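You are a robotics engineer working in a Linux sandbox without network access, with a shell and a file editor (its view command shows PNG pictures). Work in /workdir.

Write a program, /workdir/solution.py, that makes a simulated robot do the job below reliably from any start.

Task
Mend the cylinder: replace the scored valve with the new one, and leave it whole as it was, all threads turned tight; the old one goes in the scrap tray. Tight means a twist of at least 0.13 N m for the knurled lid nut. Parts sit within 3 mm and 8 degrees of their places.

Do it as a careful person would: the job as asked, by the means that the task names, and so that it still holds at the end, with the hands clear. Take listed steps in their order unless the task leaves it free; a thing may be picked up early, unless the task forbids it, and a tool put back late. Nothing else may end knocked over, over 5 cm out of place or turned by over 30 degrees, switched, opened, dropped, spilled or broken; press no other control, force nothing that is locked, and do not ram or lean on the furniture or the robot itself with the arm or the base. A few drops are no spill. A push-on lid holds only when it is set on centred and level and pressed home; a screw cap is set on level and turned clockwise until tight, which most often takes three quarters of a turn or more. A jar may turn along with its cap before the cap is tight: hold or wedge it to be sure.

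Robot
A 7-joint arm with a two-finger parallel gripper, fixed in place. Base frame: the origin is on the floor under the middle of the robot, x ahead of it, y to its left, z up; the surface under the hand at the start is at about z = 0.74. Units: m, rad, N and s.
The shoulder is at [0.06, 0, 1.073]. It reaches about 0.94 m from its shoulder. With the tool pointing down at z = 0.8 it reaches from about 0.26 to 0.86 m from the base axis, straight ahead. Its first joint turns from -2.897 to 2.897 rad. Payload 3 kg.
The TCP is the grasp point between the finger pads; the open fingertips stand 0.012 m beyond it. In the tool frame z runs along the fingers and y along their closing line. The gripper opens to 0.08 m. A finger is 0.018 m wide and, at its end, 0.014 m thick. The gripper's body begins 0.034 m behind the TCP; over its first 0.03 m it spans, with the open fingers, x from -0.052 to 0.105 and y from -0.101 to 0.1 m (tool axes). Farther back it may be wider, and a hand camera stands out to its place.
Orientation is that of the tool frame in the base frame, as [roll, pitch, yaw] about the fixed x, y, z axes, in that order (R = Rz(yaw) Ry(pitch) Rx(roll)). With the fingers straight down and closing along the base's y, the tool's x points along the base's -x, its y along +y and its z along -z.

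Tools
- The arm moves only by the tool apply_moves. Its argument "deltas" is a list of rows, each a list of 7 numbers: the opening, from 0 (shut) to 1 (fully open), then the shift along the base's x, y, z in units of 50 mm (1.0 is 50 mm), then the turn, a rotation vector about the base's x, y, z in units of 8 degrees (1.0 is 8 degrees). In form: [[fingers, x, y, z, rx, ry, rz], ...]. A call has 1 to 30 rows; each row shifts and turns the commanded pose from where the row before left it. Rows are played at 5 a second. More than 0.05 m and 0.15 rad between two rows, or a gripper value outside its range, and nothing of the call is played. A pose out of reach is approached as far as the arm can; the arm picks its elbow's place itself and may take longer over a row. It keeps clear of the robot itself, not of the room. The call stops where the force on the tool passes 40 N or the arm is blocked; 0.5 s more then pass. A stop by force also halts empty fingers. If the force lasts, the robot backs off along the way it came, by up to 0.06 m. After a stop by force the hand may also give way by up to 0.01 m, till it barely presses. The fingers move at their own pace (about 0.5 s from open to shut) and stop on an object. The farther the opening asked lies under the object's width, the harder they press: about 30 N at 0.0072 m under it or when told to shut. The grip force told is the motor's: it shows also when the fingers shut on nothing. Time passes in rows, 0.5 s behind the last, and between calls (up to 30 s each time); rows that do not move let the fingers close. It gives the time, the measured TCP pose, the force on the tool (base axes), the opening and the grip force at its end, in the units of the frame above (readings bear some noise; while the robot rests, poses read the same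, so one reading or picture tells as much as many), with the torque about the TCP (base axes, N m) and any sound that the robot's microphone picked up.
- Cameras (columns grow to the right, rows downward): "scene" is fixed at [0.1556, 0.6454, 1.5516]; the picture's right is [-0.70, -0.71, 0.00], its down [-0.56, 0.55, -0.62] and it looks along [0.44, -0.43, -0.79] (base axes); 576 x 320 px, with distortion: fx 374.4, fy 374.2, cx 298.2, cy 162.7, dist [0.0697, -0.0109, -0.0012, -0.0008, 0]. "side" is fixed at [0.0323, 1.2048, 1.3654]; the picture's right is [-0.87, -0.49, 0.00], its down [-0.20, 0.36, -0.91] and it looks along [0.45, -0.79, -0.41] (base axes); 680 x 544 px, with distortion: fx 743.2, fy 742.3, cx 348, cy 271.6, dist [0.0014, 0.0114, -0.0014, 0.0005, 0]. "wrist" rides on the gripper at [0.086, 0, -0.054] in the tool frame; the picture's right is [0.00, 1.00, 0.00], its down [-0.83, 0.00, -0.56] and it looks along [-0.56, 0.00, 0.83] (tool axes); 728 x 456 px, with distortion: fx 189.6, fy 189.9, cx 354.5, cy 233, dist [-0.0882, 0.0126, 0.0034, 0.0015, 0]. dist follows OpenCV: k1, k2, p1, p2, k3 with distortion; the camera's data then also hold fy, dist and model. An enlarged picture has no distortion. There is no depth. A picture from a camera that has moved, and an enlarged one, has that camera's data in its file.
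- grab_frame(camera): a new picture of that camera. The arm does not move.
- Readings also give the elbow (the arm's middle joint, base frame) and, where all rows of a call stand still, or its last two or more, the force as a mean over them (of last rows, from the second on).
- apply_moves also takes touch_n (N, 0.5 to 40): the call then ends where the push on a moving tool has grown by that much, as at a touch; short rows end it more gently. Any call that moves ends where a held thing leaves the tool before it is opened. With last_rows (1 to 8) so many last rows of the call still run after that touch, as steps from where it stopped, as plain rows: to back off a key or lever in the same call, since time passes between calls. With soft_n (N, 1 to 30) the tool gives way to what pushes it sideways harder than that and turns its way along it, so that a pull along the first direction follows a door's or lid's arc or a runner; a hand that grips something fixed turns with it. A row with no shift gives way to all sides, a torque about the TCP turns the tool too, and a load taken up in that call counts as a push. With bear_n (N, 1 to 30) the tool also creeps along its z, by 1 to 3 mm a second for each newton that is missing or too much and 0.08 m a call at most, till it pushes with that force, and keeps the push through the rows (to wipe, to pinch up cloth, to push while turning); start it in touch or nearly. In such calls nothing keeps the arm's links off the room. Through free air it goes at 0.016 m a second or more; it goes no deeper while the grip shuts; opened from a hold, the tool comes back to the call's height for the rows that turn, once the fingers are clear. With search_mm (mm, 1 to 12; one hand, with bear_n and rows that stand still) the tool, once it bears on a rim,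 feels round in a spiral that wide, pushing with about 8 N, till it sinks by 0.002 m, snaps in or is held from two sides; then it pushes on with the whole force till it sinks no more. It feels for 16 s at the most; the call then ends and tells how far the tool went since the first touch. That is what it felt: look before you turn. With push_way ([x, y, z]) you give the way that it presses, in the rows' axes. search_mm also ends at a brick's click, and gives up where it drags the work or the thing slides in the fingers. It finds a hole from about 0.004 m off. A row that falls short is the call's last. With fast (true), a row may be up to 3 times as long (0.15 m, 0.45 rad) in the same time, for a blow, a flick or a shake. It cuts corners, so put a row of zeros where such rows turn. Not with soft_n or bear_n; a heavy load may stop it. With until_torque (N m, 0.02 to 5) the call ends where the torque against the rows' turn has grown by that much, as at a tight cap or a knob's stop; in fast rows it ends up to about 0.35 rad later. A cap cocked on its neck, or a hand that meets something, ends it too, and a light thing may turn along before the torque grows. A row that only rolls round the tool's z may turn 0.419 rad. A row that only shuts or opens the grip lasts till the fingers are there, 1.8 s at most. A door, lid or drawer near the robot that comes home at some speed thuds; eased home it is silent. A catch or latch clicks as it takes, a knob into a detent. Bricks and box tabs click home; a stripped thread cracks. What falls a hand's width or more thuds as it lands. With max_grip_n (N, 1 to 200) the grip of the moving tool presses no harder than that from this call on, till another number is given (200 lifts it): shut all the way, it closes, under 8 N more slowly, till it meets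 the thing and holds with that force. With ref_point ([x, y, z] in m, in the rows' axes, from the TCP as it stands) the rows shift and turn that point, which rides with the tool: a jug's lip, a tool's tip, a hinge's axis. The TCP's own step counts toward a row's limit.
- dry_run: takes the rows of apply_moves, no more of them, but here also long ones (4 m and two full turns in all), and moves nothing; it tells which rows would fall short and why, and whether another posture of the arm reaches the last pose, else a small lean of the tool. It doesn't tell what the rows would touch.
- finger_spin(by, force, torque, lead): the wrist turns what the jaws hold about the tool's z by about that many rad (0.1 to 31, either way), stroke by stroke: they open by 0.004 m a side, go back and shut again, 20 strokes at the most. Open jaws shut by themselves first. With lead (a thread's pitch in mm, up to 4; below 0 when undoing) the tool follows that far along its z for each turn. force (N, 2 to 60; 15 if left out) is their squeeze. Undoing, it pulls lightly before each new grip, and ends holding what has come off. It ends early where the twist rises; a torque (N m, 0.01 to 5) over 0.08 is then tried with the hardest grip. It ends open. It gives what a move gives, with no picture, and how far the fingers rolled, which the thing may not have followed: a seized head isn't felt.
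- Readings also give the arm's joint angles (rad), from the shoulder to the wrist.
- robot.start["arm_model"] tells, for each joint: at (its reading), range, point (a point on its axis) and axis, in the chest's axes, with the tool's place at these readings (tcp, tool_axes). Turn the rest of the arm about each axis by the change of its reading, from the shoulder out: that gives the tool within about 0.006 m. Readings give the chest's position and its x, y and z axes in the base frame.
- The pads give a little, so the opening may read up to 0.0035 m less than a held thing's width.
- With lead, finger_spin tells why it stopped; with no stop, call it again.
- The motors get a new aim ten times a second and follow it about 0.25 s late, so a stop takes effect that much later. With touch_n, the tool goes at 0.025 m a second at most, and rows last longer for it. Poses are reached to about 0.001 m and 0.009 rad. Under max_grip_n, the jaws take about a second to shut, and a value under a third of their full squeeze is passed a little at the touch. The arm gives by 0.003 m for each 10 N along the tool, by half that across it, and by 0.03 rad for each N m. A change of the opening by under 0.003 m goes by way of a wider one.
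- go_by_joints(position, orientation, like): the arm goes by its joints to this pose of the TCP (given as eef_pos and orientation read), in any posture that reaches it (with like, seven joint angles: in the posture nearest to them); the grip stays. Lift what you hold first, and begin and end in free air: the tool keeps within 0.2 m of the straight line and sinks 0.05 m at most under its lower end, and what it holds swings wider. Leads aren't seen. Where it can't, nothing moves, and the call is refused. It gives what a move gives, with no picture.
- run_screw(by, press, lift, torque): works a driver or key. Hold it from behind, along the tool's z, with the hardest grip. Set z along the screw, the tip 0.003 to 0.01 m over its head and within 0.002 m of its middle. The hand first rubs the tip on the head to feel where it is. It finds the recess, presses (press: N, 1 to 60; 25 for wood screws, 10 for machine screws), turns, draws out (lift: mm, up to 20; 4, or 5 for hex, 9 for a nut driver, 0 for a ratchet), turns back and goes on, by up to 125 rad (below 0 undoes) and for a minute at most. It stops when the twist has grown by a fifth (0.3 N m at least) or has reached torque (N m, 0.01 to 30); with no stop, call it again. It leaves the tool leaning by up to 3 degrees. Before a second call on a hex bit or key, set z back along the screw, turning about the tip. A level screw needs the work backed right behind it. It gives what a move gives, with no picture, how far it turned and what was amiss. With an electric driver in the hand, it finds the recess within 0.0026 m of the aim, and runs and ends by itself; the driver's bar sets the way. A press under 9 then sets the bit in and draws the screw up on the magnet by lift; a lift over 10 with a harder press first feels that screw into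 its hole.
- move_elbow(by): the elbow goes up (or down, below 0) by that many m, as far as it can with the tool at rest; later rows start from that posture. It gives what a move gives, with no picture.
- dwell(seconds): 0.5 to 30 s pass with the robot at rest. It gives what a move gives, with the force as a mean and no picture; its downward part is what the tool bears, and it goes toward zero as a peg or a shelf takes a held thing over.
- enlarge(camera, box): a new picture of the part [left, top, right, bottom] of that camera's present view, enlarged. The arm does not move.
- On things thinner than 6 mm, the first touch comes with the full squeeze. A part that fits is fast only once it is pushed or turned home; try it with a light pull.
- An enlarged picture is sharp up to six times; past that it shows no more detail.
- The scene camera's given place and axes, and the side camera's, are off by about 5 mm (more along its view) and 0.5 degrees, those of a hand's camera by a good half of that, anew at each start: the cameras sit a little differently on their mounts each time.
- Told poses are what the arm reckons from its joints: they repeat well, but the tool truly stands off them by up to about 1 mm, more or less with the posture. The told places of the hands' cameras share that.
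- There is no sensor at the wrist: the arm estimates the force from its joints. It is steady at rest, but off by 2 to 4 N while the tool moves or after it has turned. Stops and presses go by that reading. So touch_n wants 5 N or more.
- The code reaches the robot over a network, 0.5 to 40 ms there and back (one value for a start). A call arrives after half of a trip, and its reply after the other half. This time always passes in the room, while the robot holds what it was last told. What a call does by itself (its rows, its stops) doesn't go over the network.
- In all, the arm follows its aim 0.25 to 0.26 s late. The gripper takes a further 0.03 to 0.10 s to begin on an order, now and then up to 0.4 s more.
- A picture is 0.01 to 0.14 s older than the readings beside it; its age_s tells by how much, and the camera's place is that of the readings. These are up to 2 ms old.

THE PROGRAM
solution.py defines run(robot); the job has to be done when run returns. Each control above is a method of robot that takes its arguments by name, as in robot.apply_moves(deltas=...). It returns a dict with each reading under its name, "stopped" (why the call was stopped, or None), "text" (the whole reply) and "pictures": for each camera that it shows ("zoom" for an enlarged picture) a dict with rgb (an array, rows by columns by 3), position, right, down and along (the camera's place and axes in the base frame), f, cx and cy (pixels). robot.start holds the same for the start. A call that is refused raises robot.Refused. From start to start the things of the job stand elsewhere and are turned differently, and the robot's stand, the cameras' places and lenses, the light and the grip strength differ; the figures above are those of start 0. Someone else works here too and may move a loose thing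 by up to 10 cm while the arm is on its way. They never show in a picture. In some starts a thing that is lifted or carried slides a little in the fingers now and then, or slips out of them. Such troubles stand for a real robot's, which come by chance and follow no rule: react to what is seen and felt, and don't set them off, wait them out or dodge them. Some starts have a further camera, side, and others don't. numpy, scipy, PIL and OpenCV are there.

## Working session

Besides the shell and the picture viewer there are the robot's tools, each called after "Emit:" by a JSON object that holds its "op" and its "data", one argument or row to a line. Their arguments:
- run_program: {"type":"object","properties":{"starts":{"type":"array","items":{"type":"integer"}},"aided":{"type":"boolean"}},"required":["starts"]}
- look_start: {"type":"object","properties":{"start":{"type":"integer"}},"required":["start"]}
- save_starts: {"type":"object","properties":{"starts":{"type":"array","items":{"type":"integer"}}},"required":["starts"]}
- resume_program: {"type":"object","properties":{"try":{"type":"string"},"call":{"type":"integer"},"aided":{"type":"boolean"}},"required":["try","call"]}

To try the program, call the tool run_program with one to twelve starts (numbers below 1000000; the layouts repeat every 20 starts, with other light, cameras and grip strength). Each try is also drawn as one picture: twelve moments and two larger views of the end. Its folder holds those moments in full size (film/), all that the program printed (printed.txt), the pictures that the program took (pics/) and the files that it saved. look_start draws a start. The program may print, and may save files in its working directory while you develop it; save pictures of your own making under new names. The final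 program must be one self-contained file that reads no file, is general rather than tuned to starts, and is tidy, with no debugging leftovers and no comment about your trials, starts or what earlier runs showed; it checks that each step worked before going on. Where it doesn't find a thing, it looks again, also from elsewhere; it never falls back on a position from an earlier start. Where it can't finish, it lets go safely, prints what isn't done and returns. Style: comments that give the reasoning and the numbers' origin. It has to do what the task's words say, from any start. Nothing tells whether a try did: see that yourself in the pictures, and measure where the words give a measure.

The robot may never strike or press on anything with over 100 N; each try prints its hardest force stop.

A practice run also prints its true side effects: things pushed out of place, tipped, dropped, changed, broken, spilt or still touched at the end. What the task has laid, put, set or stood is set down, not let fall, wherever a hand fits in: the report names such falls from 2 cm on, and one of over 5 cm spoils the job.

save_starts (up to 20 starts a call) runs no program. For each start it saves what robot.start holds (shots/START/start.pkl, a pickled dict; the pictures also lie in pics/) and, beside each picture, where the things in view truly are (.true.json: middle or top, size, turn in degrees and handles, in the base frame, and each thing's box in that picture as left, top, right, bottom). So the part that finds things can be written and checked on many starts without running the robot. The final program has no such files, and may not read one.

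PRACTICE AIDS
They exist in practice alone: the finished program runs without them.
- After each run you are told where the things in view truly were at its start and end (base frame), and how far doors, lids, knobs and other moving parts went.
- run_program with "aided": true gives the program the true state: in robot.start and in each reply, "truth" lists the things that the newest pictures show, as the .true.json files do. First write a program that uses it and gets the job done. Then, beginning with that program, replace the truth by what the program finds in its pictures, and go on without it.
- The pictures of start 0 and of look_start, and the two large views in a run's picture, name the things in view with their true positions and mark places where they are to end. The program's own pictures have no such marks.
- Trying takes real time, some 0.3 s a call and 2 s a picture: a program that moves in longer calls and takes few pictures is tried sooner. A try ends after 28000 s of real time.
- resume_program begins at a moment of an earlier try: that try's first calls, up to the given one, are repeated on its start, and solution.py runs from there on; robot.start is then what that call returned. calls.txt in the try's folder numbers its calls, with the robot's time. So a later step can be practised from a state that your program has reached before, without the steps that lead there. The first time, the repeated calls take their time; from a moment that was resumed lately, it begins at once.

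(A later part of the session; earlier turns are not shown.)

```bash
cd /workdir; ls; wc -l src/* tmp/*.py; cat src/a_geom.py src/b_shapes.py src/b_zparts.py
```

```text
pics
runs
shots
solution.py
src
start0
tmp
   69 src/a_geom.py
   85 src/b_shapes.py
   40 src/b_zparts.py
  231 src/c_vision.py
  144 src/d_arm.py
   59 tmp/base.py
   15 tmp/dev.py
   42 tmp/footer.py
   10 tmp/mont.py
   13 tmp/pm.py
   15 tmp/t1.py
   20 tmp/t2.py
   78 tmp/x1.py
  821 total
import itertools

import cv2
import numpy as np
from scipy import ndimage
from scipy.spatial.transform import Rotation

MM = 0.001
UP = np.array([0.0, 0.0, 1.0])


class Failed(Exception):
    """A step did not work, and trying it again has not helped."""


class Lost(Exception):
    """The part in hand is gone, or no longer held so that it can be fitted."""


# ---------------------------------------------------------------- poses (4 x 4)

def pose(at=(0, 0, 0), turn=(0, 0, 0)):
    T = np.eye(4)
    T[:3, :3] = cv2.Rodrigues(np.array(turn, float))[0]
    T[:3, 3] = at
    return T


def level(at, yaw):
    return pose(at, (0, 0, yaw))


def inv(T):
    return np.linalg.inv(T)


def apply(T, points):
    return np.asarray(points, float) @ T[:3, :3].T + T[:3, 3]


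def shifted(T, by):
    return pose(by) @ T


def at_height(T, z):
    return shifted(T, UP * (z - T[2, 3]))


def yaw_of(T):
    return np.arctan2(T[1, 0], T[0, 0])


def lean_of(T):
    """Angle between the frame's z axis and the vertical, whichever way up."""
    return np.arccos(min(1.0, abs(T[2, 2])))


def turn_between(A, B):
    """Rotation vector, in base axes, that takes A's axes to B's."""
    return Rotation.from_matrix(B[:3, :3] @ A[:3, :3].T).as_rotvec()


def wrap(angle, period=2 * np.pi):
    return (angle + period / 2) % period - period / 2


def norm(v):
    return np.linalg.norm(v, axis=-1)


# ---------------------------------------------------------------- shapes

class Shape:
    """A thing's sharp edges, and the solids that can hide them. Built in mm, kept in m."""

    def __init__(self, size=(0, 0, 0), symmetry=np.pi, face=None):
        self.size = np.array(size) * MM
        self.radius = norm(self.size[:2]) / 2
        self.symmetry = symmetry        # the turn about z after which it looks the same
        self.face = face                # height of the face to search by, if not the top
        self.points, self.along = np.zeros((0, 3)), np.zeros((0, 3))
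        self.boxes, self.rounds = [], []

    def _add(self, points, along):
        self.points = np.vstack([self.points, points * MM])
        self.along = np.vstack([self.along, np.broadcast_to(along, points.shape)])
        return self

    def line(self, a, b):
        a, b = np.array(a, float), np.array(b, float)
        count = max(int(norm(b - a) / max(1.0, self.radius / MM / 35)), 2)
        return self._add(np.linspace(a, b, count + 2)[1:-1], (b - a) / norm(b - a))

    def rectangle(self, length, width, z, y=0.0):
        corners = [(sx * length / 2, y + sy * width / 2, z)
                   for sx, sy in ((-1, -1), (1, -1), (1, 1), (-1, 1))]
        for k in range(4):
            self.line(corners[k - 1], corners[k])
        return self

    def circle(self, diameter, z, at=(0, 0)):
        a = np.linspace(0, 2 * np.pi, int(4 * diameter), endpoint=False)
        ring = np.column_stack([np.cos(a), np.sin(a), 0 * a])
        return self._add(ring * diameter / 2 + [*at, z], np.cross(UP, ring))

    def solid(self, low, high):
        self.boxes.append((np.minimum(low, high) * MM, np.maximum(low, high) * MM))
        return self

    def block(self, length, width, foot, top, y=0.0):
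        self.rectangle(length, width, top, y).rectangle(length, width, foot, y)
        for x, side in itertools.product((-length / 2, length / 2), (y - width / 2, y + width / 2)):
            self.line((x, side, foot), (x, side, top))
        return self.solid((-length / 2, y - width / 2, foot), (length / 2, y + width / 2, top))

    def round(self, diameter, foot, top, at=(0, 0)):
        self.rounds.append((np.array(at) * MM, diameter / 2 * MM, foot * MM, top * MM))
        return self

    def outline(self, eye):
        """Edge points and directions seen from eye (own frame), round flanks included."""
        points, along = [self.points], [self.along]
        for at, radius, foot, top in self.rounds:
            to_eye = eye[:2] - at
            spread = np.arccos(min(radius / (norm(to_eye) + 1e-9), 1.0))
            for a in np.arctan2(to_eye[1], to_eye[0]) + np.array([-spread, spread]):
                xy = at + radius * np.array([np.cos(a), np.sin(a)])
                points.append(np.linspace([*xy, foot], [*xy, top], int((top - foot) / MM))[1:-1])
                along.append(np.tile(UP, (len(points[-1]), 1)))
        points, along = np.vstack(points), np.vstack(along)
        sight = (eye - points) / norm(eye - points)[:, None]
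        seen = ~self.hides(np.eye(4), points, eye) & (norm(np.cross(sight, along)) > 0.25)
        return points[seen], along[seen]

    def hides(self, T, points, eye):
        """Which points the solids, standing at T, hide from eye."""
        skin = 0.05 * MM                # an edge must not be hidden by its own solid
        p = apply(inv(T), points)
        ray = apply(inv(T), eye) - p + 1e-12
        hidden = np.zeros(p.shape[:-1], bool)
        for low, high in self.boxes:
            a, b = (low + skin - p) / ray, (high - skin - p) / ray
            hidden |= (np.maximum(np.minimum(a, b).max(-1), 0)
                       < np.minimum(np.maximum(a, b).min(-1), 1))
        for at, radius, foot, top in self.rounds:
            q, d = p[..., :2] - at, ray[..., :2]
            nearest = -np.sum(q * d, -1) / norm(d) ** 2
            gap = norm(q + nearest[..., None] * d)
            half = np.sqrt(np.maximum((radius - skin) ** 2 - gap ** 2, 0)) / norm(d)
            a, b = (foot + skin - p[..., 2]) / ray[..., 2], (top - skin - p[..., 2]) / ray[..., 2]
            hidden |= (np.maximum(np.maximum(nearest - half, np.minimum(a, b)), 0)
                       < np.minimum(nearest + half, np.maximum(a, b)))
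        return hidden


# Sizes in mm, measured on the parts. Each part's frame is at its middle with x along the
# cylinder's axis; the cylinder's own frame is at the middle of the face that the valve is on.
STUDS = ((-29, -15), (29, 15))


def nut_shape():
    return (Shape((19, 19, 13), symmetry=0.01).round(18.8, -6.5, 6.5)
            .circle(18.8, 6.5).circle(18.8, -6.5).circle(6.6, 6.5).circle(6.6, -6.5))


def lid_shape():
    shape = Shape((76, 54, 8)).block(76, 54, -4, 4).rectangle(32, 24, 4)
    for stud in STUDS:
        shape.circle(6.8, 4, stud)
    return shape


def chest_shape():
    shape = Shape((76, 54, 18)).block(76, 54, -9, 9).rectangle(40, 34, 9)
    for stud in STUDS:
        shape.circle(7, 9, stud)
    return shape


def valve_shape():
    shape = Shape((24, 22, 15)).block(24, 22, -7.5, -0.5)
    return shape.block(24, 7.8, -0.5, 7.5, -7.1).block(24, 7.8, -0.5, 7.5, 7.1)


def whole_shape():
    shape = Shape((76, 54, 39), face=26 * MM).block(76, 54, 18, 26).rectangle(32, 24, 26)
    shape.solid((-38, -27, 0), (38, 27, 26)).rectangle(76, 54, 0)
    for stud in STUDS:
        shape.round(18.8, 26, 39, stud).circle(6.6, 39, stud)
    return shape


WHOLE = whole_shape()
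```

```bash
cd /workdir; cat src/c_vision.py
```

```text
# ---------------------------------------------------------------- seeing

class View:
    """A picture without distortion, and the camera that took it."""

    def __init__(self, picture, mount_error=np.eye(4), screens=()):
        self.rgb, self.f = picture["rgb"], picture["f"]
        self.centre = np.array([picture["cx"], picture["cy"]])
        self.told = np.eye(4)
        axes = np.column_stack([picture[k] for k in ("right", "down", "along")])
        self.told[:3, :3] = Rotation.from_matrix(axes).as_matrix()
        self.told[:3, 3] = picture["position"]
        self.camera = self.told @ mount_error
        self.screens = list(screens)    # (shape, pose) of what may stand in the way
        if "dist" in picture:
            K = np.array([[self.f, 0, picture["cx"]], [0, self.f, picture["cy"]], [0, 0, 1]])
            self.rgb = cv2.undistort(self.rgb, K, np.array(picture["dist"], float))
        self.slopes = slopes(self.rgb)

    def project(self, points):
        p = apply(inv(self.camera), points)
        return self.centre + self.f * p[..., :2] / np.maximum(p[..., 2:], 1e-3)

    def on_plane(self, pixels, z):
        xy = (np.asarray(pixels, float) - self.centre) / self.f
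        ray = np.concatenate([xy, np.ones_like(xy[..., :1])], -1) @ self.camera[:3, :3].T
        return self.camera[:3, 3] + ray * (z - self.camera[2, 3]) / ray[..., 2:]

    def pixel_size(self, point):
        return max(apply(inv(self.camera), point)[2], 0.02) / self.f

    def sees(self, points):
        pixels = self.project(points)
        seen = np.all((pixels > 3) & (pixels < np.array(self.rgb.shape[1::-1]) - 4), -1)
        for shape, T in self.screens:
            seen &= ~shape.hides(T, points, self.camera[:3, 3])
        return seen

    def colours(self, points):
        """Hue (degrees), saturation and value (0 to 1) at those points that are seen."""
        pixels = self.project(points[self.sees(points)])
        if len(pixels) == 0:
            return np.zeros((3, 1))
        return hsv(sample(self.rgb, pixels[None]))[:, 0]


def sample(image, pixels):
    return cv2.remap(image, pixels.astype(np.float32), None, cv2.INTER_LINEAR,
                     borderMode=cv2.BORDER_REPLICATE)


def hsv(rgb):
    return np.moveaxis(cv2.cvtColor(rgb.astype(np.float32) / 255, cv2.COLOR_RGB2HSV), -1, 0)


def slopes(rgb):
    """Gradients of the colours' logarithms: an edge is as strong in shade as in sun."""
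    image = cv2.GaussianBlur(np.log(rgb.astype(np.float32) + 20), (0, 0), 0.9)
    return cv2.Scharr(image, -1, 1, 0) / 32, cv2.Scharr(image, -1, 0, 1) / 32


def edge_strength(gx, gy, nx, ny):
    """0 to 1: how clearly the colour changes along the normal, and only along it.

    Wood grain and sensor noise stay under 0.01 a pixel; the parts' edges pass 0.03.
    """
    slope = np.maximum(norm(gx * nx + gy * ny) - 1.5 * norm(gy * nx - gx * ny), 0)
    return slope ** 2 / (slope ** 2 + 0.02 ** 2), slope


def match_edges(view, shape, T, reach):
    """For each seen edge point of a shape, the picture's edge within reach (m) of it.

    Returns the points (shape's frame), their normals and matches in the picture,
    and the strength of each match.
    """
    local, along = shape.outline(apply(inv(T), view.camera[:3, 3]))
    seen = view.sees(apply(T, local))
    local, along = local[seen], along[seen]
    if len(local) < 10:
        return np.zeros((0, 3)), np.zeros((0, 2)), np.zeros((0, 2)), np.zeros(0)
    pixels = view.project(apply(T, local))
    tangent = view.project(apply(T, local + 0.1 * MM * along)) - pixels
    normal = tangent[:, ::-1] * [1, -1] / (norm(tangent)[:, None] + 1e-9)
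    span = max(reach / view.pixel_size(T[:3, 3]), 1.5)
    steps = np.linspace(-span, span, 2 * int(np.ceil(max(span, 6))) + 1)
    probes = pixels[:, None] + steps[:, None] * normal[:, None]
    gx, gy = (sample(g, probes) for g in view.slopes)
    strength, slope = edge_strength(gx, gy, normal[:, None, :1], normal[:, None, 1:])
    peak = (slope[:, 1:-1] >= slope[:, :-2]) & (slope[:, 1:-1] > slope[:, 2:])
    merit = peak * strength[:, 1:-1] * (1 - 0.5 * (steps[1:-1] / span) ** 2)
    rows, best = np.arange(len(local)), merit.argmax(1) + 1
    before, top, after = (slope[rows, best + k] for k in (-1, 0, 1))
    vertex = np.clip((after - before) / (2 * (2 * top - before - after) + 1e-9), -0.5, 0.5)
    found = pixels + (steps[best] + vertex * (steps[1] - steps[0]))[:, None] * normal
    return local, normal, found, strength[rows, best] * peak[rows, best - 1]


def robust_step(residuals, count, weights, scale, stiffness, pull=0.0):
    """Gauss-Newton from zero for count unknowns; misses beyond scale lose their say."""
    r = residuals(np.zeros(count))
    J = np.column_stack([(residuals(1e-5 * e) - r) / 1e-5 for e in np.eye(count)])
    x = np.zeros(count)
    for _ in range(4):
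        w = weights / (1 + ((r + J @ x) / scale) ** 2) ** 2
        x = -np.linalg.solve(J.T @ (w[:, None] * J) + np.diag(stiffness),
                             J.T @ (w * r) + stiffness * pull)
    return x


ON_BENCH = (0, 1, 5)            # what a fit may change, of x, y, z and the turns about them
UPRIGHT = (0, 1, 2, 5)
FREE = (0, 1, 2, 3, 4, 5)


def nudged(T, x, freedom, axes=np.eye(3)):
    change = np.zeros(6)
    change[list(freedom)] = x
    moved = pose(turn=axes @ change[3:]) @ T
    moved[:3, 3] = T[:3, 3] + axes @ change[:3]
    return moved


def support(view, shape, T):
    """The share of a shape's edges in view that the picture shows within 0.45 mm."""
    strength = match_edges(view, shape, T, 0.45 * MM)[3]
    return strength.sum() / max(len(strength), 0.25 * len(shape.points))


def fit(views, shape, T, freedom, reaches=(2, 1.5, 1, 0.7, 0.5, 0.5), axes=np.eye(3)):
    """Draws a pose onto the pictures' edges (reaches in mm); gives it and its support."""
    for reach in reaches:
        matches = [match_edges(view, shape, T, reach * MM) for view in views]
        sizes = [view.pixel_size(T[:3, 3]) for view in views]

        def misses(x):
            moved = nudged(T, x, freedom, axes)
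            return np.concatenate([size * np.sum((view.project(apply(moved, p)) - q) * n, 1)
                                   for view, size, (p, n, q, _) in zip(views, sizes, matches)])

        weights = np.concatenate([m[3] for m in matches])
        damping = np.array([0.02, 0.02, 0.02, 1e-5, 1e-5, 1e-5])[list(freedom)]
        scale = max(0.7 * reach * MM, min(sizes))
        T = nudged(T, robust_step(misses, len(freedom), weights, scale, damping), freedom, axes)
    return T, np.mean([support(view, shape, T) for view in views])


def calibrate(views, shape, T, freedom):
    """Finds how the wrist camera truly sits, from views of one thing from all round.

    A mount error turns with the wrist while the thing stays, so the two can be told
    apart. Returns the error, the thing's pose and the worst support among the views.
    """
    error = np.zeros(6)
    # The mount is off by about 3 mm and 0.3 degrees; misses are counted in pixels.
    stiffness = np.r_[np.full(3, 0.003 ** -2), np.full(3, 0.005 ** -2), np.ones(len(freedom))] * 9

    def mount(e):
        for view in views:
            view.camera = view.told @ pose(e[:3], e[3:])

    # The first matches come from each view's own fit, which absorbs the mount error.
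    mount(error)
    own = [max((fit([view], shape, guess, UPRIGHT) for guess in search(view, shape, T, 0.015)),
               key=lambda found: found[1], default=(T, 0))[0] for view in views]
    for reach in (0.6, 0.8, 0.5, 0.4, 0.4):
        matches = [match_edges(view, shape, S, reach * MM) for view, S in zip(views, own)]

        def misses(x):
            mount(error + x[:6])
            moved = nudged(T, x[6:], freedom)
            return np.concatenate([np.sum((view.project(apply(moved, p)) - q) * n, 1)
                                   for view, (p, n, q, _) in zip(views, matches)])

        x = robust_step(misses, len(stiffness), np.concatenate([m[3] for m in matches]),
                        1.5 if own[0] is T else 100, stiffness,
                        np.r_[error, np.zeros(len(freedom))])
        error, T = error + x[:6], nudged(T, x[6:], freedom)
        mount(error)
        own = [T] * len(views)
    return pose(error[:3], error[3:]), T, min(support(view, shape, T) for view in views)


def plan_view(view, middle, radius, cell):
    """The picture redrawn on the level plane through middle, and that grid's points."""
    ticks = np.arange(-int(radius / cell), int(radius / cell) + 1) * cell
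    x, y = np.meshgrid(ticks, ticks)
    grid = np.stack([x, y, 0 * x], -1) + middle
    shrink = cell / view.pixel_size(middle)
    rgb = cv2.GaussianBlur(view.rgb, (0, 0), 0.4 * shrink) if shrink > 1.3 else view.rgb
    return sample(rgb, view.project(grid)), grid


def search(view, shape, T, radius, count=3):
    """The likeliest poses of a shape lying as T does, but anywhere within radius, at any yaw.

    Redrawn on the plane of the shape's top, that face looks the same everywhere, so one
    template for each yaw can be slid over maps of the edges in twelve directions.
    """
    top = apply(T, shape.points)[:, 2].max() if shape.face is None else T[2, 3] + shape.face
    middle = np.r_[T[:2, 3], top]
    cell = max(shape.radius / 45, radius / 300, 0.6 * view.pixel_size(middle))
    near, margin = int(radius / cell), int(1.6 * shape.radius / cell) + 2
    gx, gy = slopes(plan_view(view, middle, (near + margin + 0.5) * cell, cell)[0])
    maps = [cv2.blur(cv2.dilate(edge_strength(0.6 * gx, 0.6 * gy, np.float32(np.cos(a)),
                                              np.float32(np.sin(a)))[0], None), (3, 3))
            for a in np.arange(12) * np.pi / 12]
    size = 2 * near + 1
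    best, best_yaw = np.zeros((size, size), np.float32), np.zeros((size, size))
    for yaw in np.arange(0, shape.symmetry, np.radians(5)):
        turned = nudged(T, [yaw], [5])
        local, along = shape.outline(apply(inv(turned), view.camera[:3, 3]))
        points, ahead = apply(turned, local), apply(turned, local + MM * along)
        keep = np.flatnonzero(abs(points[:, 2] - top) < (MM if radius > 0.04 else 1))
        keep = keep[::len(keep) // 100 + 1]
        points, ahead = (view.on_plane(view.project(p[keep]), top) for p in (points, ahead))
        bins = np.round(np.arctan2(*(ahead - points)[:, 1::-1].T) * 12 / np.pi + 6).astype(int) % 12
        cells = np.clip(np.round((points - middle)[:, :2] / cell).astype(int), -margin, margin)
        score = np.zeros_like(best)
        for (i, j), b in zip(cells + margin, bins):
            score += maps[b][j:j + size, i:i + size]
        score /= max(len(bins), 1)
        best_yaw[score > best] = yaw
        best = np.maximum(best, score)
    peaks = np.argwhere((best == ndimage.maximum_filter(best, int(0.5 * shape.radius / cell) + 2))
                        & (best > 0.2))
    peaks = sorted(map(tuple, peaks), key=lambda p: -best[p])[:count]
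    return [nudged(T, [(i - near) * cell, (j - near) * cell, best_yaw[j, i]], ON_BENCH)
            for j, i in peaks]
```

```bash
cd /workdir; cat src/d_arm.py; cat tmp/footer.py
```

```text
# ---------------------------------------------------------------- the arm

SHOULDER = np.array([0.06, 0.0, 1.073])
FINGERTIP = 0.012               # beyond the TCP
WIDEST = 0.08
FINGERS_DOWN = pose(turn=(0, np.pi, 0))


def hand_down(at, yaw):
    """Fingers down, the camera looking along yaw, the jaws closing across it."""
    return level(at, yaw) @ FINGERS_DOWN


def heading(T):
    """The yaw of a hand pose as hand_down counts it, read from the closing line."""
    return np.arctan2(-T[0, 1], T[1, 1])


def bearing(point):
    return np.arctan2(point[1] - SHOULDER[1], point[0] - SHOULDER[0])


def wrist_turn(T):
    """About how far joint 7 is from the middle of its range; its ends are at 2.86 rad."""
    return wrap(heading(T) - bearing(T[:3, 3]) - np.pi / 4)


def stretch(T):
    """Distance from shoulder to wrist for a hand pose; the straight arm gives 0.719 m.

    By the arm's model the wrist lies 0.207 m behind the TCP and 0.088 m beside the tool's axis.
    """
    to_flange = T[:3, 3] - 0.207 * T[:3, 2] - SHOULDER
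    axial = to_flange @ T[:3, 2]
    return np.hypot(axial, norm(to_flange - axial * T[:3, 2]) - 0.088)


def hand_shape(width):
    """What hides things from the wrist camera: pads, fingers and body, in the tool's frame."""
    shape, half = Shape(), width / 2 / MM
    for side in (-1, 1):
        shape.solid((-10, side * (half - 0.3), -10), (10, side * (half + 15), 13))
        shape.solid((-11, side * (half + 7), -34), (11, side * (half + 27), -6))
    return shape.solid((-35, -101, -100), (35, 101, -32))


class Arm:
    def __init__(self, robot):
        self.robot = robot
        self.reading = robot.start
        self.aim = self.tool            # the commanded pose, from which rows count
        self.opening = WIDEST
        self.mount_error = np.eye(4)
        self.lens = robot.grab_frame(camera="wrist")["pictures"]["wrist"]
        self.mount = inv(self.tool) @ View(self.lens).told

    @property
    def tool(self):
        turn = Rotation.from_euler("xyz", self.reading["orientation"])
        return pose(self.reading["eef_pos"], turn.as_rotvec())

    @property
    def width(self):
        return self.reading["grip_width"]

    def play(self, poses, **options):
        """Sends the hand through the poses, one a row. False if it ended short of the last."""
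        for first in range(0, len(poses), 30):
            rows = []
            for T in poses[first:first + 30]:
                rows.append([self.opening / WIDEST, *(T - self.aim)[:3, 3] / 0.05,
                             *turn_between(self.aim, T) / np.radians(8)])
                self.aim = T
            self.reading = self.robot.apply_moves(deltas=np.array(rows).tolist(), **options)
            if self.reading["stopped"] or "out of reach" in self.reading["text"]:
                self.aim = self.tool
                if "left the tool" in self.reading["text"]:
                    raise Lost("it slipped out of the fingers")
                return False
        return True

    def path(self, goal, step):
        """A straight line to goal; the hand turns the way round that joint 7 allows."""
        start = self.aim
        swing = wrap(bearing(goal[:3, 3]) - bearing(start[:3, 3]))
        joint = -np.pi / 4 - self.reading["joint angles"][6]
        yaw = swing + wrist_turn(goal) - (joint + wrap(wrist_turn(start) - joint))
        lean = turn_between(start, level((0, 0, 0), -yaw) @ goal)
        shift = (goal - start)[:3, 3]
        count = int(max(norm(shift) / step, (abs(yaw) + norm(lean)) / 0.14)) + 1
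        poses = []
        for s in np.arange(1, count + 1) / count:
            T = level((0, 0, 0), s * yaw) @ pose(turn=s * lean) @ start
            T[:3, 3] = start[:3, 3] + s * shift
            poses.append(T)
        return poses

    def move(self, goal, step=0.04):
        if not self.play(self.path(goal, step)):
            raise Failed("the arm was stopped on its way")

    def feel(self, goal, force=6):
        """Moves slowly to goal; True if something was touched on the way."""
        return not self.play(self.path(goal, 0.002), touch_n=force)

    def settle(self, goal):
        """Joint friction leaves a move up to 1 mm off; feeds the reading back to remove that."""
        for _ in range(5):
            off, turn = (goal - self.tool)[:3, 3], turn_between(self.tool, goal)
            if norm(off[:2]) < 0.3 * MM and abs(off[2]) < 0.5 * MM and norm(turn) < 0.005:
                return
            change = np.r_[np.clip(off, -0.004, 0.004), np.clip(turn, -0.03, 0.03)]
            self.play([nudged(self.aim, 0.8 * change, FREE)])

    def grip(self, opening):
        self.opening = min(opening, WIDEST)
        self.play([self.aim])

    def rest(self):
        self.reading = self.robot.dwell(seconds=0.5)

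    def spin(self, **arguments):
        self.reading = self.robot.finger_spin(**arguments)
        self.aim = self.tool
        self.opening = 0 if self.reading["grasp_force"] > 5 else self.width
        return self.reading

    def look(self, point, radius):
        """An enlarged wrist picture of what lies within radius of a point."""
        self.rest()     # pictures are older than their readings, so the hand must be still
        lens = self.lens
        p = apply(inv(self.tool @ self.mount @ self.mount_error), point)
        xy = p[:2] / max(p[2], 0.02)
        r2 = min(xy @ xy, 4)
        k1, k2 = lens["dist"][:2]
        middle = [lens["cx"], lens["cy"]] + lens["f"] * xy * (1 + k1 * r2 + k2 * r2 ** 2)
        whole = np.array(lens["rgb"].shape[1::-1])
        half = whole / 2 * np.clip(2 * lens["f"] * radius / max(p[2], 0.02) / whole[1], 1 / 6, 1)
        middle = np.clip(middle, half, whole - half)
        box = np.r_[middle - half, middle + half].round().astype(int).tolist()
        picture = self.robot.enlarge(camera="wrist", box=box)["pictures"]["zoom"]
        return View(picture, self.mount_error, [(hand_shape(self.width), self.tool)])


# ======== development logging only
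import pickle as _pk, builtins as _b, traceback as _tb, sys as _sys
_LOG=open('log.txt','w')
def log(*a):
    with np.printoptions(precision=2,suppress=True,linewidth=250): _b.print(*a,file=_LOG,flush=True)
def print(*a):
    log('PRINT',*a); _b.print(*a)
def P6(T): return '%s %s'%(np.round(T[:3,3]*1e3,1),np.round(Rotation.from_matrix(T[:3,:3]).as_euler('xyz',degrees=True),1))
np.set_printoptions(suppress=True)
class _Proxy:
    def __init__(s,r): s._r=r; s.start=r.start; s.Refused=r.Refused; s.n=0; s.seen=set(); s.last=r.start; s.truth=r.start.get('truth',[])
    def __getattr__(s,name):
        def f(**kw):
            r=getattr(s._r,name)(**kw); s.n+=1
            st='>'.join(x.name for x in _tb.extract_stack()[:-1] if x.filename.endswith('solution.py') and x.name not in('run','play','<lambda>'))
            if 'eef_pos' in r:
                s.last=r
                skip=('t:','eef_pos','orientation','wrist_force','ft_torque','grip_width','grasp_force','joint','elbow','chest','mean force')
                ex=[l[:110] for l in r['text'].split('\n') if not l.startswith(skip)]
                o={k:v for k,v in kw.items() if k not in('deltas','seconds')}
                log('#%d'%s.n,st,o or '','t',r['t'],np.array(r['eef_pos'])*1e3,r['orientation'],'F',r['wrist_force'],'Tz',r['ft_torque'][2],'w',r['grip_width'],r['grasp_force'],'q7',r['joint angles'][6],ex or '')
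            elif name=='dry_run': log('#%d'%s.n,st,r['text'])
            if r.get('pictures'):
                pic=dict(list(r['pictures'].values())[0]); pic['png']=cv2.imencode('.png',pic.pop('rgb'))[1]
                _pk.dump(dict(tag=st,pic=pic,truth=r.get('truth'),read={k:v for k,v in s.last.items() if k not in('pictures','truth')},E=getattr(getattr(_Proxy,'arm',None),'mount_error',np.eye(4)) if kw.get('camera')=='wrist' else np.eye(4)),open('v%03d.pkl'%s.n,'wb'))
                log('#%d'%s.n,'PIC',st)
            if 'truth' in r:
                s.truth=r['truth']; now=set()
                for t in r['truth']:
                    if 'centre' in t and 'yaw' in t:
                        k=(t['name'],*t['centre'],t['yaw'],t['tilt']); now.add(k)
                        if k not in s.seen: log('      TRUE',*k)
                s.seen=now
            return r
        return f
_run=run
_init=Arm.__init__
def _i(self,robot): _Proxy.arm=self; _init(self,robot)
Arm.__init__=_i
def run(robot):
    _run(_Proxy(robot))
```

```bash
cd /workdir; cat tmp/x1.py; cat tmp/dev.py; cat tmp/pm.py tmp/mont.py
```

```text
SH={'knurled lid nut':(nut_shape(),2,32),'valve chest lid':(lid_shape(),1.3,70),'green valve chest':(chest_shape(),2.5,70),'scored valve':(valve_shape(),4.5,32),'new valve':(valve_shape(),4.5,32)}
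def run(robot):
    a=Arm(robot)
    def true(name,near):
        robot.grab_frame(camera='wrist')
        ts=[t for t in robot.truth if t['name']==name and 'centre' in t]
        t=min(ts,key=lambda t:norm(np.array(t['centre'])-near)); return level(t['centre'],np.radians(t['yaw']))
    lid=[t for t in robot.start['truth'] if t['name']=='valve chest lid'][0]
    V=np.array([t for t in robot.start['truth'] if t['name']=='new valve'][0]['centre'])
    S=np.array([t for t in robot.start['truth'] if t['name']=='scrap tray'][0]['top'])
    b=np.radians(lid['yaw']+90); C=level(np.array(lid['centre'])-UP*.022,b+np.pi/2)
    views=[]
    for off,yaw in (((0,.08,.24),0),((0,0,.083),0),((0,0,.083),np.pi/2),((0,0,.083),np.pi),((0.06,0.02,.15),np.pi*.75),((-.0,.08,.12),np.pi/2)):
        a.move(hand_down(apply(C,off),b+yaw)); views.append(a.look(apply(C,(0,0,.026)),0.05))
    E,C1,s=calibrate(views,WHOLE,C,UPRIGHT); log('CAL',P6(E),P6(C1),s)
    a.opening=0; T=hand_down(apply(C1,(0,0,.05)),b+np.pi/2); a.move(T); a.feel(shifted(T,-UP*.022),5); log('TOUCH',a.tool[2,3]-.012)
    C1[2,3]=a.tool[2,3]-.012-.026; a.move(shifted(T,UP*.02))
    E,C,s=calibrate(views,WHOLE,C1,ON_BENCH); log('CAL',P6(E),P6(C),[support(v,WHOLE,C).round(2) for v in views]); a.mount_error=E
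    H=C[2,3]+.063; table=C[2,3]-.062
    def inhand(name,G):
        sh=SH[name][0]; T=a.tool@G; v=a.look(T[:3,3],sh.radius*1.3+.005); T=a.tool@G
        T,s=fit([v],sh,T,(0,1,2,4) if 'nut' in name else FREE,axes=a.tool[:3,:3]); G2=inv(a.tool)@T
        log('INHAND',name,P6(T),'rel',P6(inv(G)@G2),round(s,2)); return G2
    def over(name,T):
        sh,clear,op=SH[name]; a.opening=op*MM
        G=hand_down(T[:3,3]+UP*(clear*MM+.012-sh.size[2]/2),yaw_of(T)); a.move(at_height(G,H)); return G
    def pick(name,T):
        sh=SH[name][0]; over(name,T); T0=true(name,T[:3,3]); y=yaw_of(T)
        if 'nut' not in name: y=y+wrap(yaw_of(T0)-y,np.pi)
        T=level(T0[:3,3],y)
        if abs(wrist_turn(hand_down(T[:3,3],y)))>2.5: T=level(T0[:3,3],y+np.pi)
        G=over(name,T); a.move(shifted(G,UP*.035))
        v=a.look(T[:3,3],sh.radius*1.3+.005); T,s=fit([v],sh,T,ON_BENCH if 'nut' not in name else (0,1)); log('SEEN',name,P6(T),round(s,2),'true',P6(T0))
        G=hand_down(np.r_[T[:2,3],G[2,3]],yaw_of(T)); a.move(shifted(G,UP*.016)); a.feel(G); a.settle(G); a.grip(0)
        R=inv(a.tool)@T; a.feel(shifted(a.aim,UP*.04),12); a.move(at_height(a.aim,H)); return inhand(name,R)
    def put(name,R,T,above=.008):
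        G=T@inv(R); a.move(at_height(G,H),0.03); R=inhand(name,R); G=T@inv(R)
        a.move(shifted(G,UP*above)); a.settle(shifted(G,UP*above)); R=inhand(name,R); G=T@inv(R); a.settle(shifted(G,UP*above))
        a.feel(shifted(a.aim,-UP*(above+.005))); log('PUT',name,P6(inv(T)@a.tool@R)); return R
    def release(name,T):
        a.grip(SH[name][2]*MM); a.move(shifted(a.aim,UP*.035)); sh=SH[name][0]
        v=a.look(T[:3,3],sh.radius*1.3+.005); T2,s=fit([v],sh,T,UPRIGHT); log('LAID',name,P6(inv(T)@T2),round(s,2)); a.move(at_height(a.aim,H))
    def transfer(name,A,B,above=.008,rel=True):
        for k in range(3):
            try:
                R=pick(name,A); put(name,R,B,above)
                if rel: release(name,B)
                return
            except Lost:
                log('LOST',name); a.rest(); a.rest(); a.opening=.08; a.move(at_height(a.aim,H+.03)); A=level(true(name,a.tool[:3,3])[:3,3],heading(a.tool))
    park=lambda x,y,h: level(np.r_[apply(C,(x,y,0))[:2],table+h/2*MM],yaw_of(C))
    seat=lambda x,y,z: C@pose(np.array([x,y,z])*MM)
    NP=[park(-.11,.12,13),park(-.11,.19,13)]; LP=park(-.02,.21,8); CP=park(-.02,.125,18); N='knurled lid nut'
    LP=park(.07,.2,8); CP=park(-.03,.18,18)
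    for st,p in zip(STUDS,NP):
        T=seat(*st,32.5); G=over(N,T); a.feel(G); a.settle(G)
        for i in range(4):
            r=a.spin(by=-31,force=40 if i==0 else 30,lead=-1.0,**({'torque':0.6} if i==0 else {}))
            if a.opening==0: break
        try:
            a.feel(shifted(a.aim,UP*.012),10); R=inhand(N,inv(G)@T); put(N,R,p); release(N,p)
        except Lost: log('LOST nut'); a.rest(); a.rest(); p[:3,3]=true(N,a.tool[:3,3]-UP*.1)[:3,3]; a.move(at_height(a.aim,H))
    transfer('valve chest lid',seat(0,0,22),LP)
    transfer('green valve chest',seat(0,0,9),CP)
    transfer('scored valve',seat(0,0,7.5),level(S+UP*.0075,yaw_of(C)))
    a.opening=.08
    a.move(hand_down(apply(C,(0,0,.063)),b+np.pi/2)); a.look(C[:3,3],.05); a.look(C[:3,3],.02)
    transfer('new valve',level(V,b+np.pi/2),seat(0,0,7.5),.006)
    transfer('green valve chest',CP,seat(0,0,9),.039)
    transfer('valve chest lid',LP,seat(0,0,22),.021)
    for st,p,tq in zip(STUDS,NP,(0.2,0.3)):
        transfer(N,p,seat(*st,32.5),.013,False)
        for i in range(4):
            r=a.spin(by=31,force=30,lead=1.0,torque=tq)
            if r['stopped']: break
        r=a.spin(by=1,force=30,lead=1.0,torque=tq)
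        a.move(at_height(a.aim,H))
    a.move(hand_down(apply(C,(0,0,.083)),b+np.pi/2)); a.look(C[:3,3]+UP*.026,.05)
import glob,pickle,sys,time,json
sys.path.insert(0,'/workdir/tmp')
from pm import montage
for f in sorted(glob.glob('/workdir/src/[a-c]*.py')): exec(compile(open(f).read(),f,'exec'))
np.set_printoptions(precision=2,suppress=True,linewidth=200)
L=lambda f: pickle.load(open(f,'rb'))
def tr(d,name): return [t for t in d['truth'] if t['name']==name and 'centre' in t]
def TT(t): return level(t['centre'],np.radians(t['yaw']))
def draw(view,shape,T,im=None,col=(255,0,255)):
    im=view.rgb.copy() if im is None else im
    p,_=shape.outline(apply(inv(T),view.camera[:3,3])); p=apply(T,p)
    for u,v in view.project(p[view.sees(p)]): cv2.circle(im,(int(round(u*16)),int(round(v*16))),14,col,-1,cv2.LINE_AA,4)
    return im
def PV(f):
    j=json.load(open(f+'.json')); j['rgb']=cv2.imread(f+'.png')[:,:,::-1].copy(); return View(j)
import sys,glob,pickle
from PIL import Image, ImageDraw
def montage(ims,labels,cols,w,out='/workdir/tmp/m.png'):
    ims=[Image.fromarray(i) for i in ims]
    ims=[i.resize((w,int(i.height*w/i.width)),Image.LANCZOS) for i in ims]
    h=max(i.height for i in ims); rows=(len(ims)+cols-1)//cols
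    W=Image.new('RGB',(w*cols,h*rows))
    for k,(i,t) in enumerate(zip(ims,labels)):
        d=ImageDraw.Draw(i); d.rectangle([0,0,6*len(t)+4,12],fill='black'); d.text((2,0),t,fill='white'); W.paste(i,((k%cols)*w,(k//cols)*h))
    W.save(out)
if __name__=='__main__':
    fs=sys.argv[3:]
    montage([pickle.load(open(f,'rb'))['pic']['rgb'] for f in fs],[f[5:-4] for f in fs],int(sys.argv[1]),int(sys.argv[2]))
import sys,glob
from PIL import Image, ImageDraw
out=sys.argv[1]; cols=int(sys.argv[2]); w=int(sys.argv[3]); fs=sys.argv[4:]
ims=[Image.open(f).convert('RGB') for f in fs]
ims=[i.resize((w,int(i.height*w/i.width)),Image.LANCZOS) for i in ims]
h=max(i.height for i in ims); rows=(len(ims)+cols-1)//cols
W=Image.new('RGB',(w*cols,h*rows))
for k,(i,f) in enumerate(zip(ims,fs)):
    d=ImageDraw.Draw(i); t='/'.join(f.split('/')[-3:]).replace('pics/','').replace('.png',''); d.rectangle([0,0,6*len(t)+4,12],fill='black'); d.text((2,0),t,fill='white'); W.paste(i,((k%cols)*w,(k//cols)*h))
W.save(out)
```

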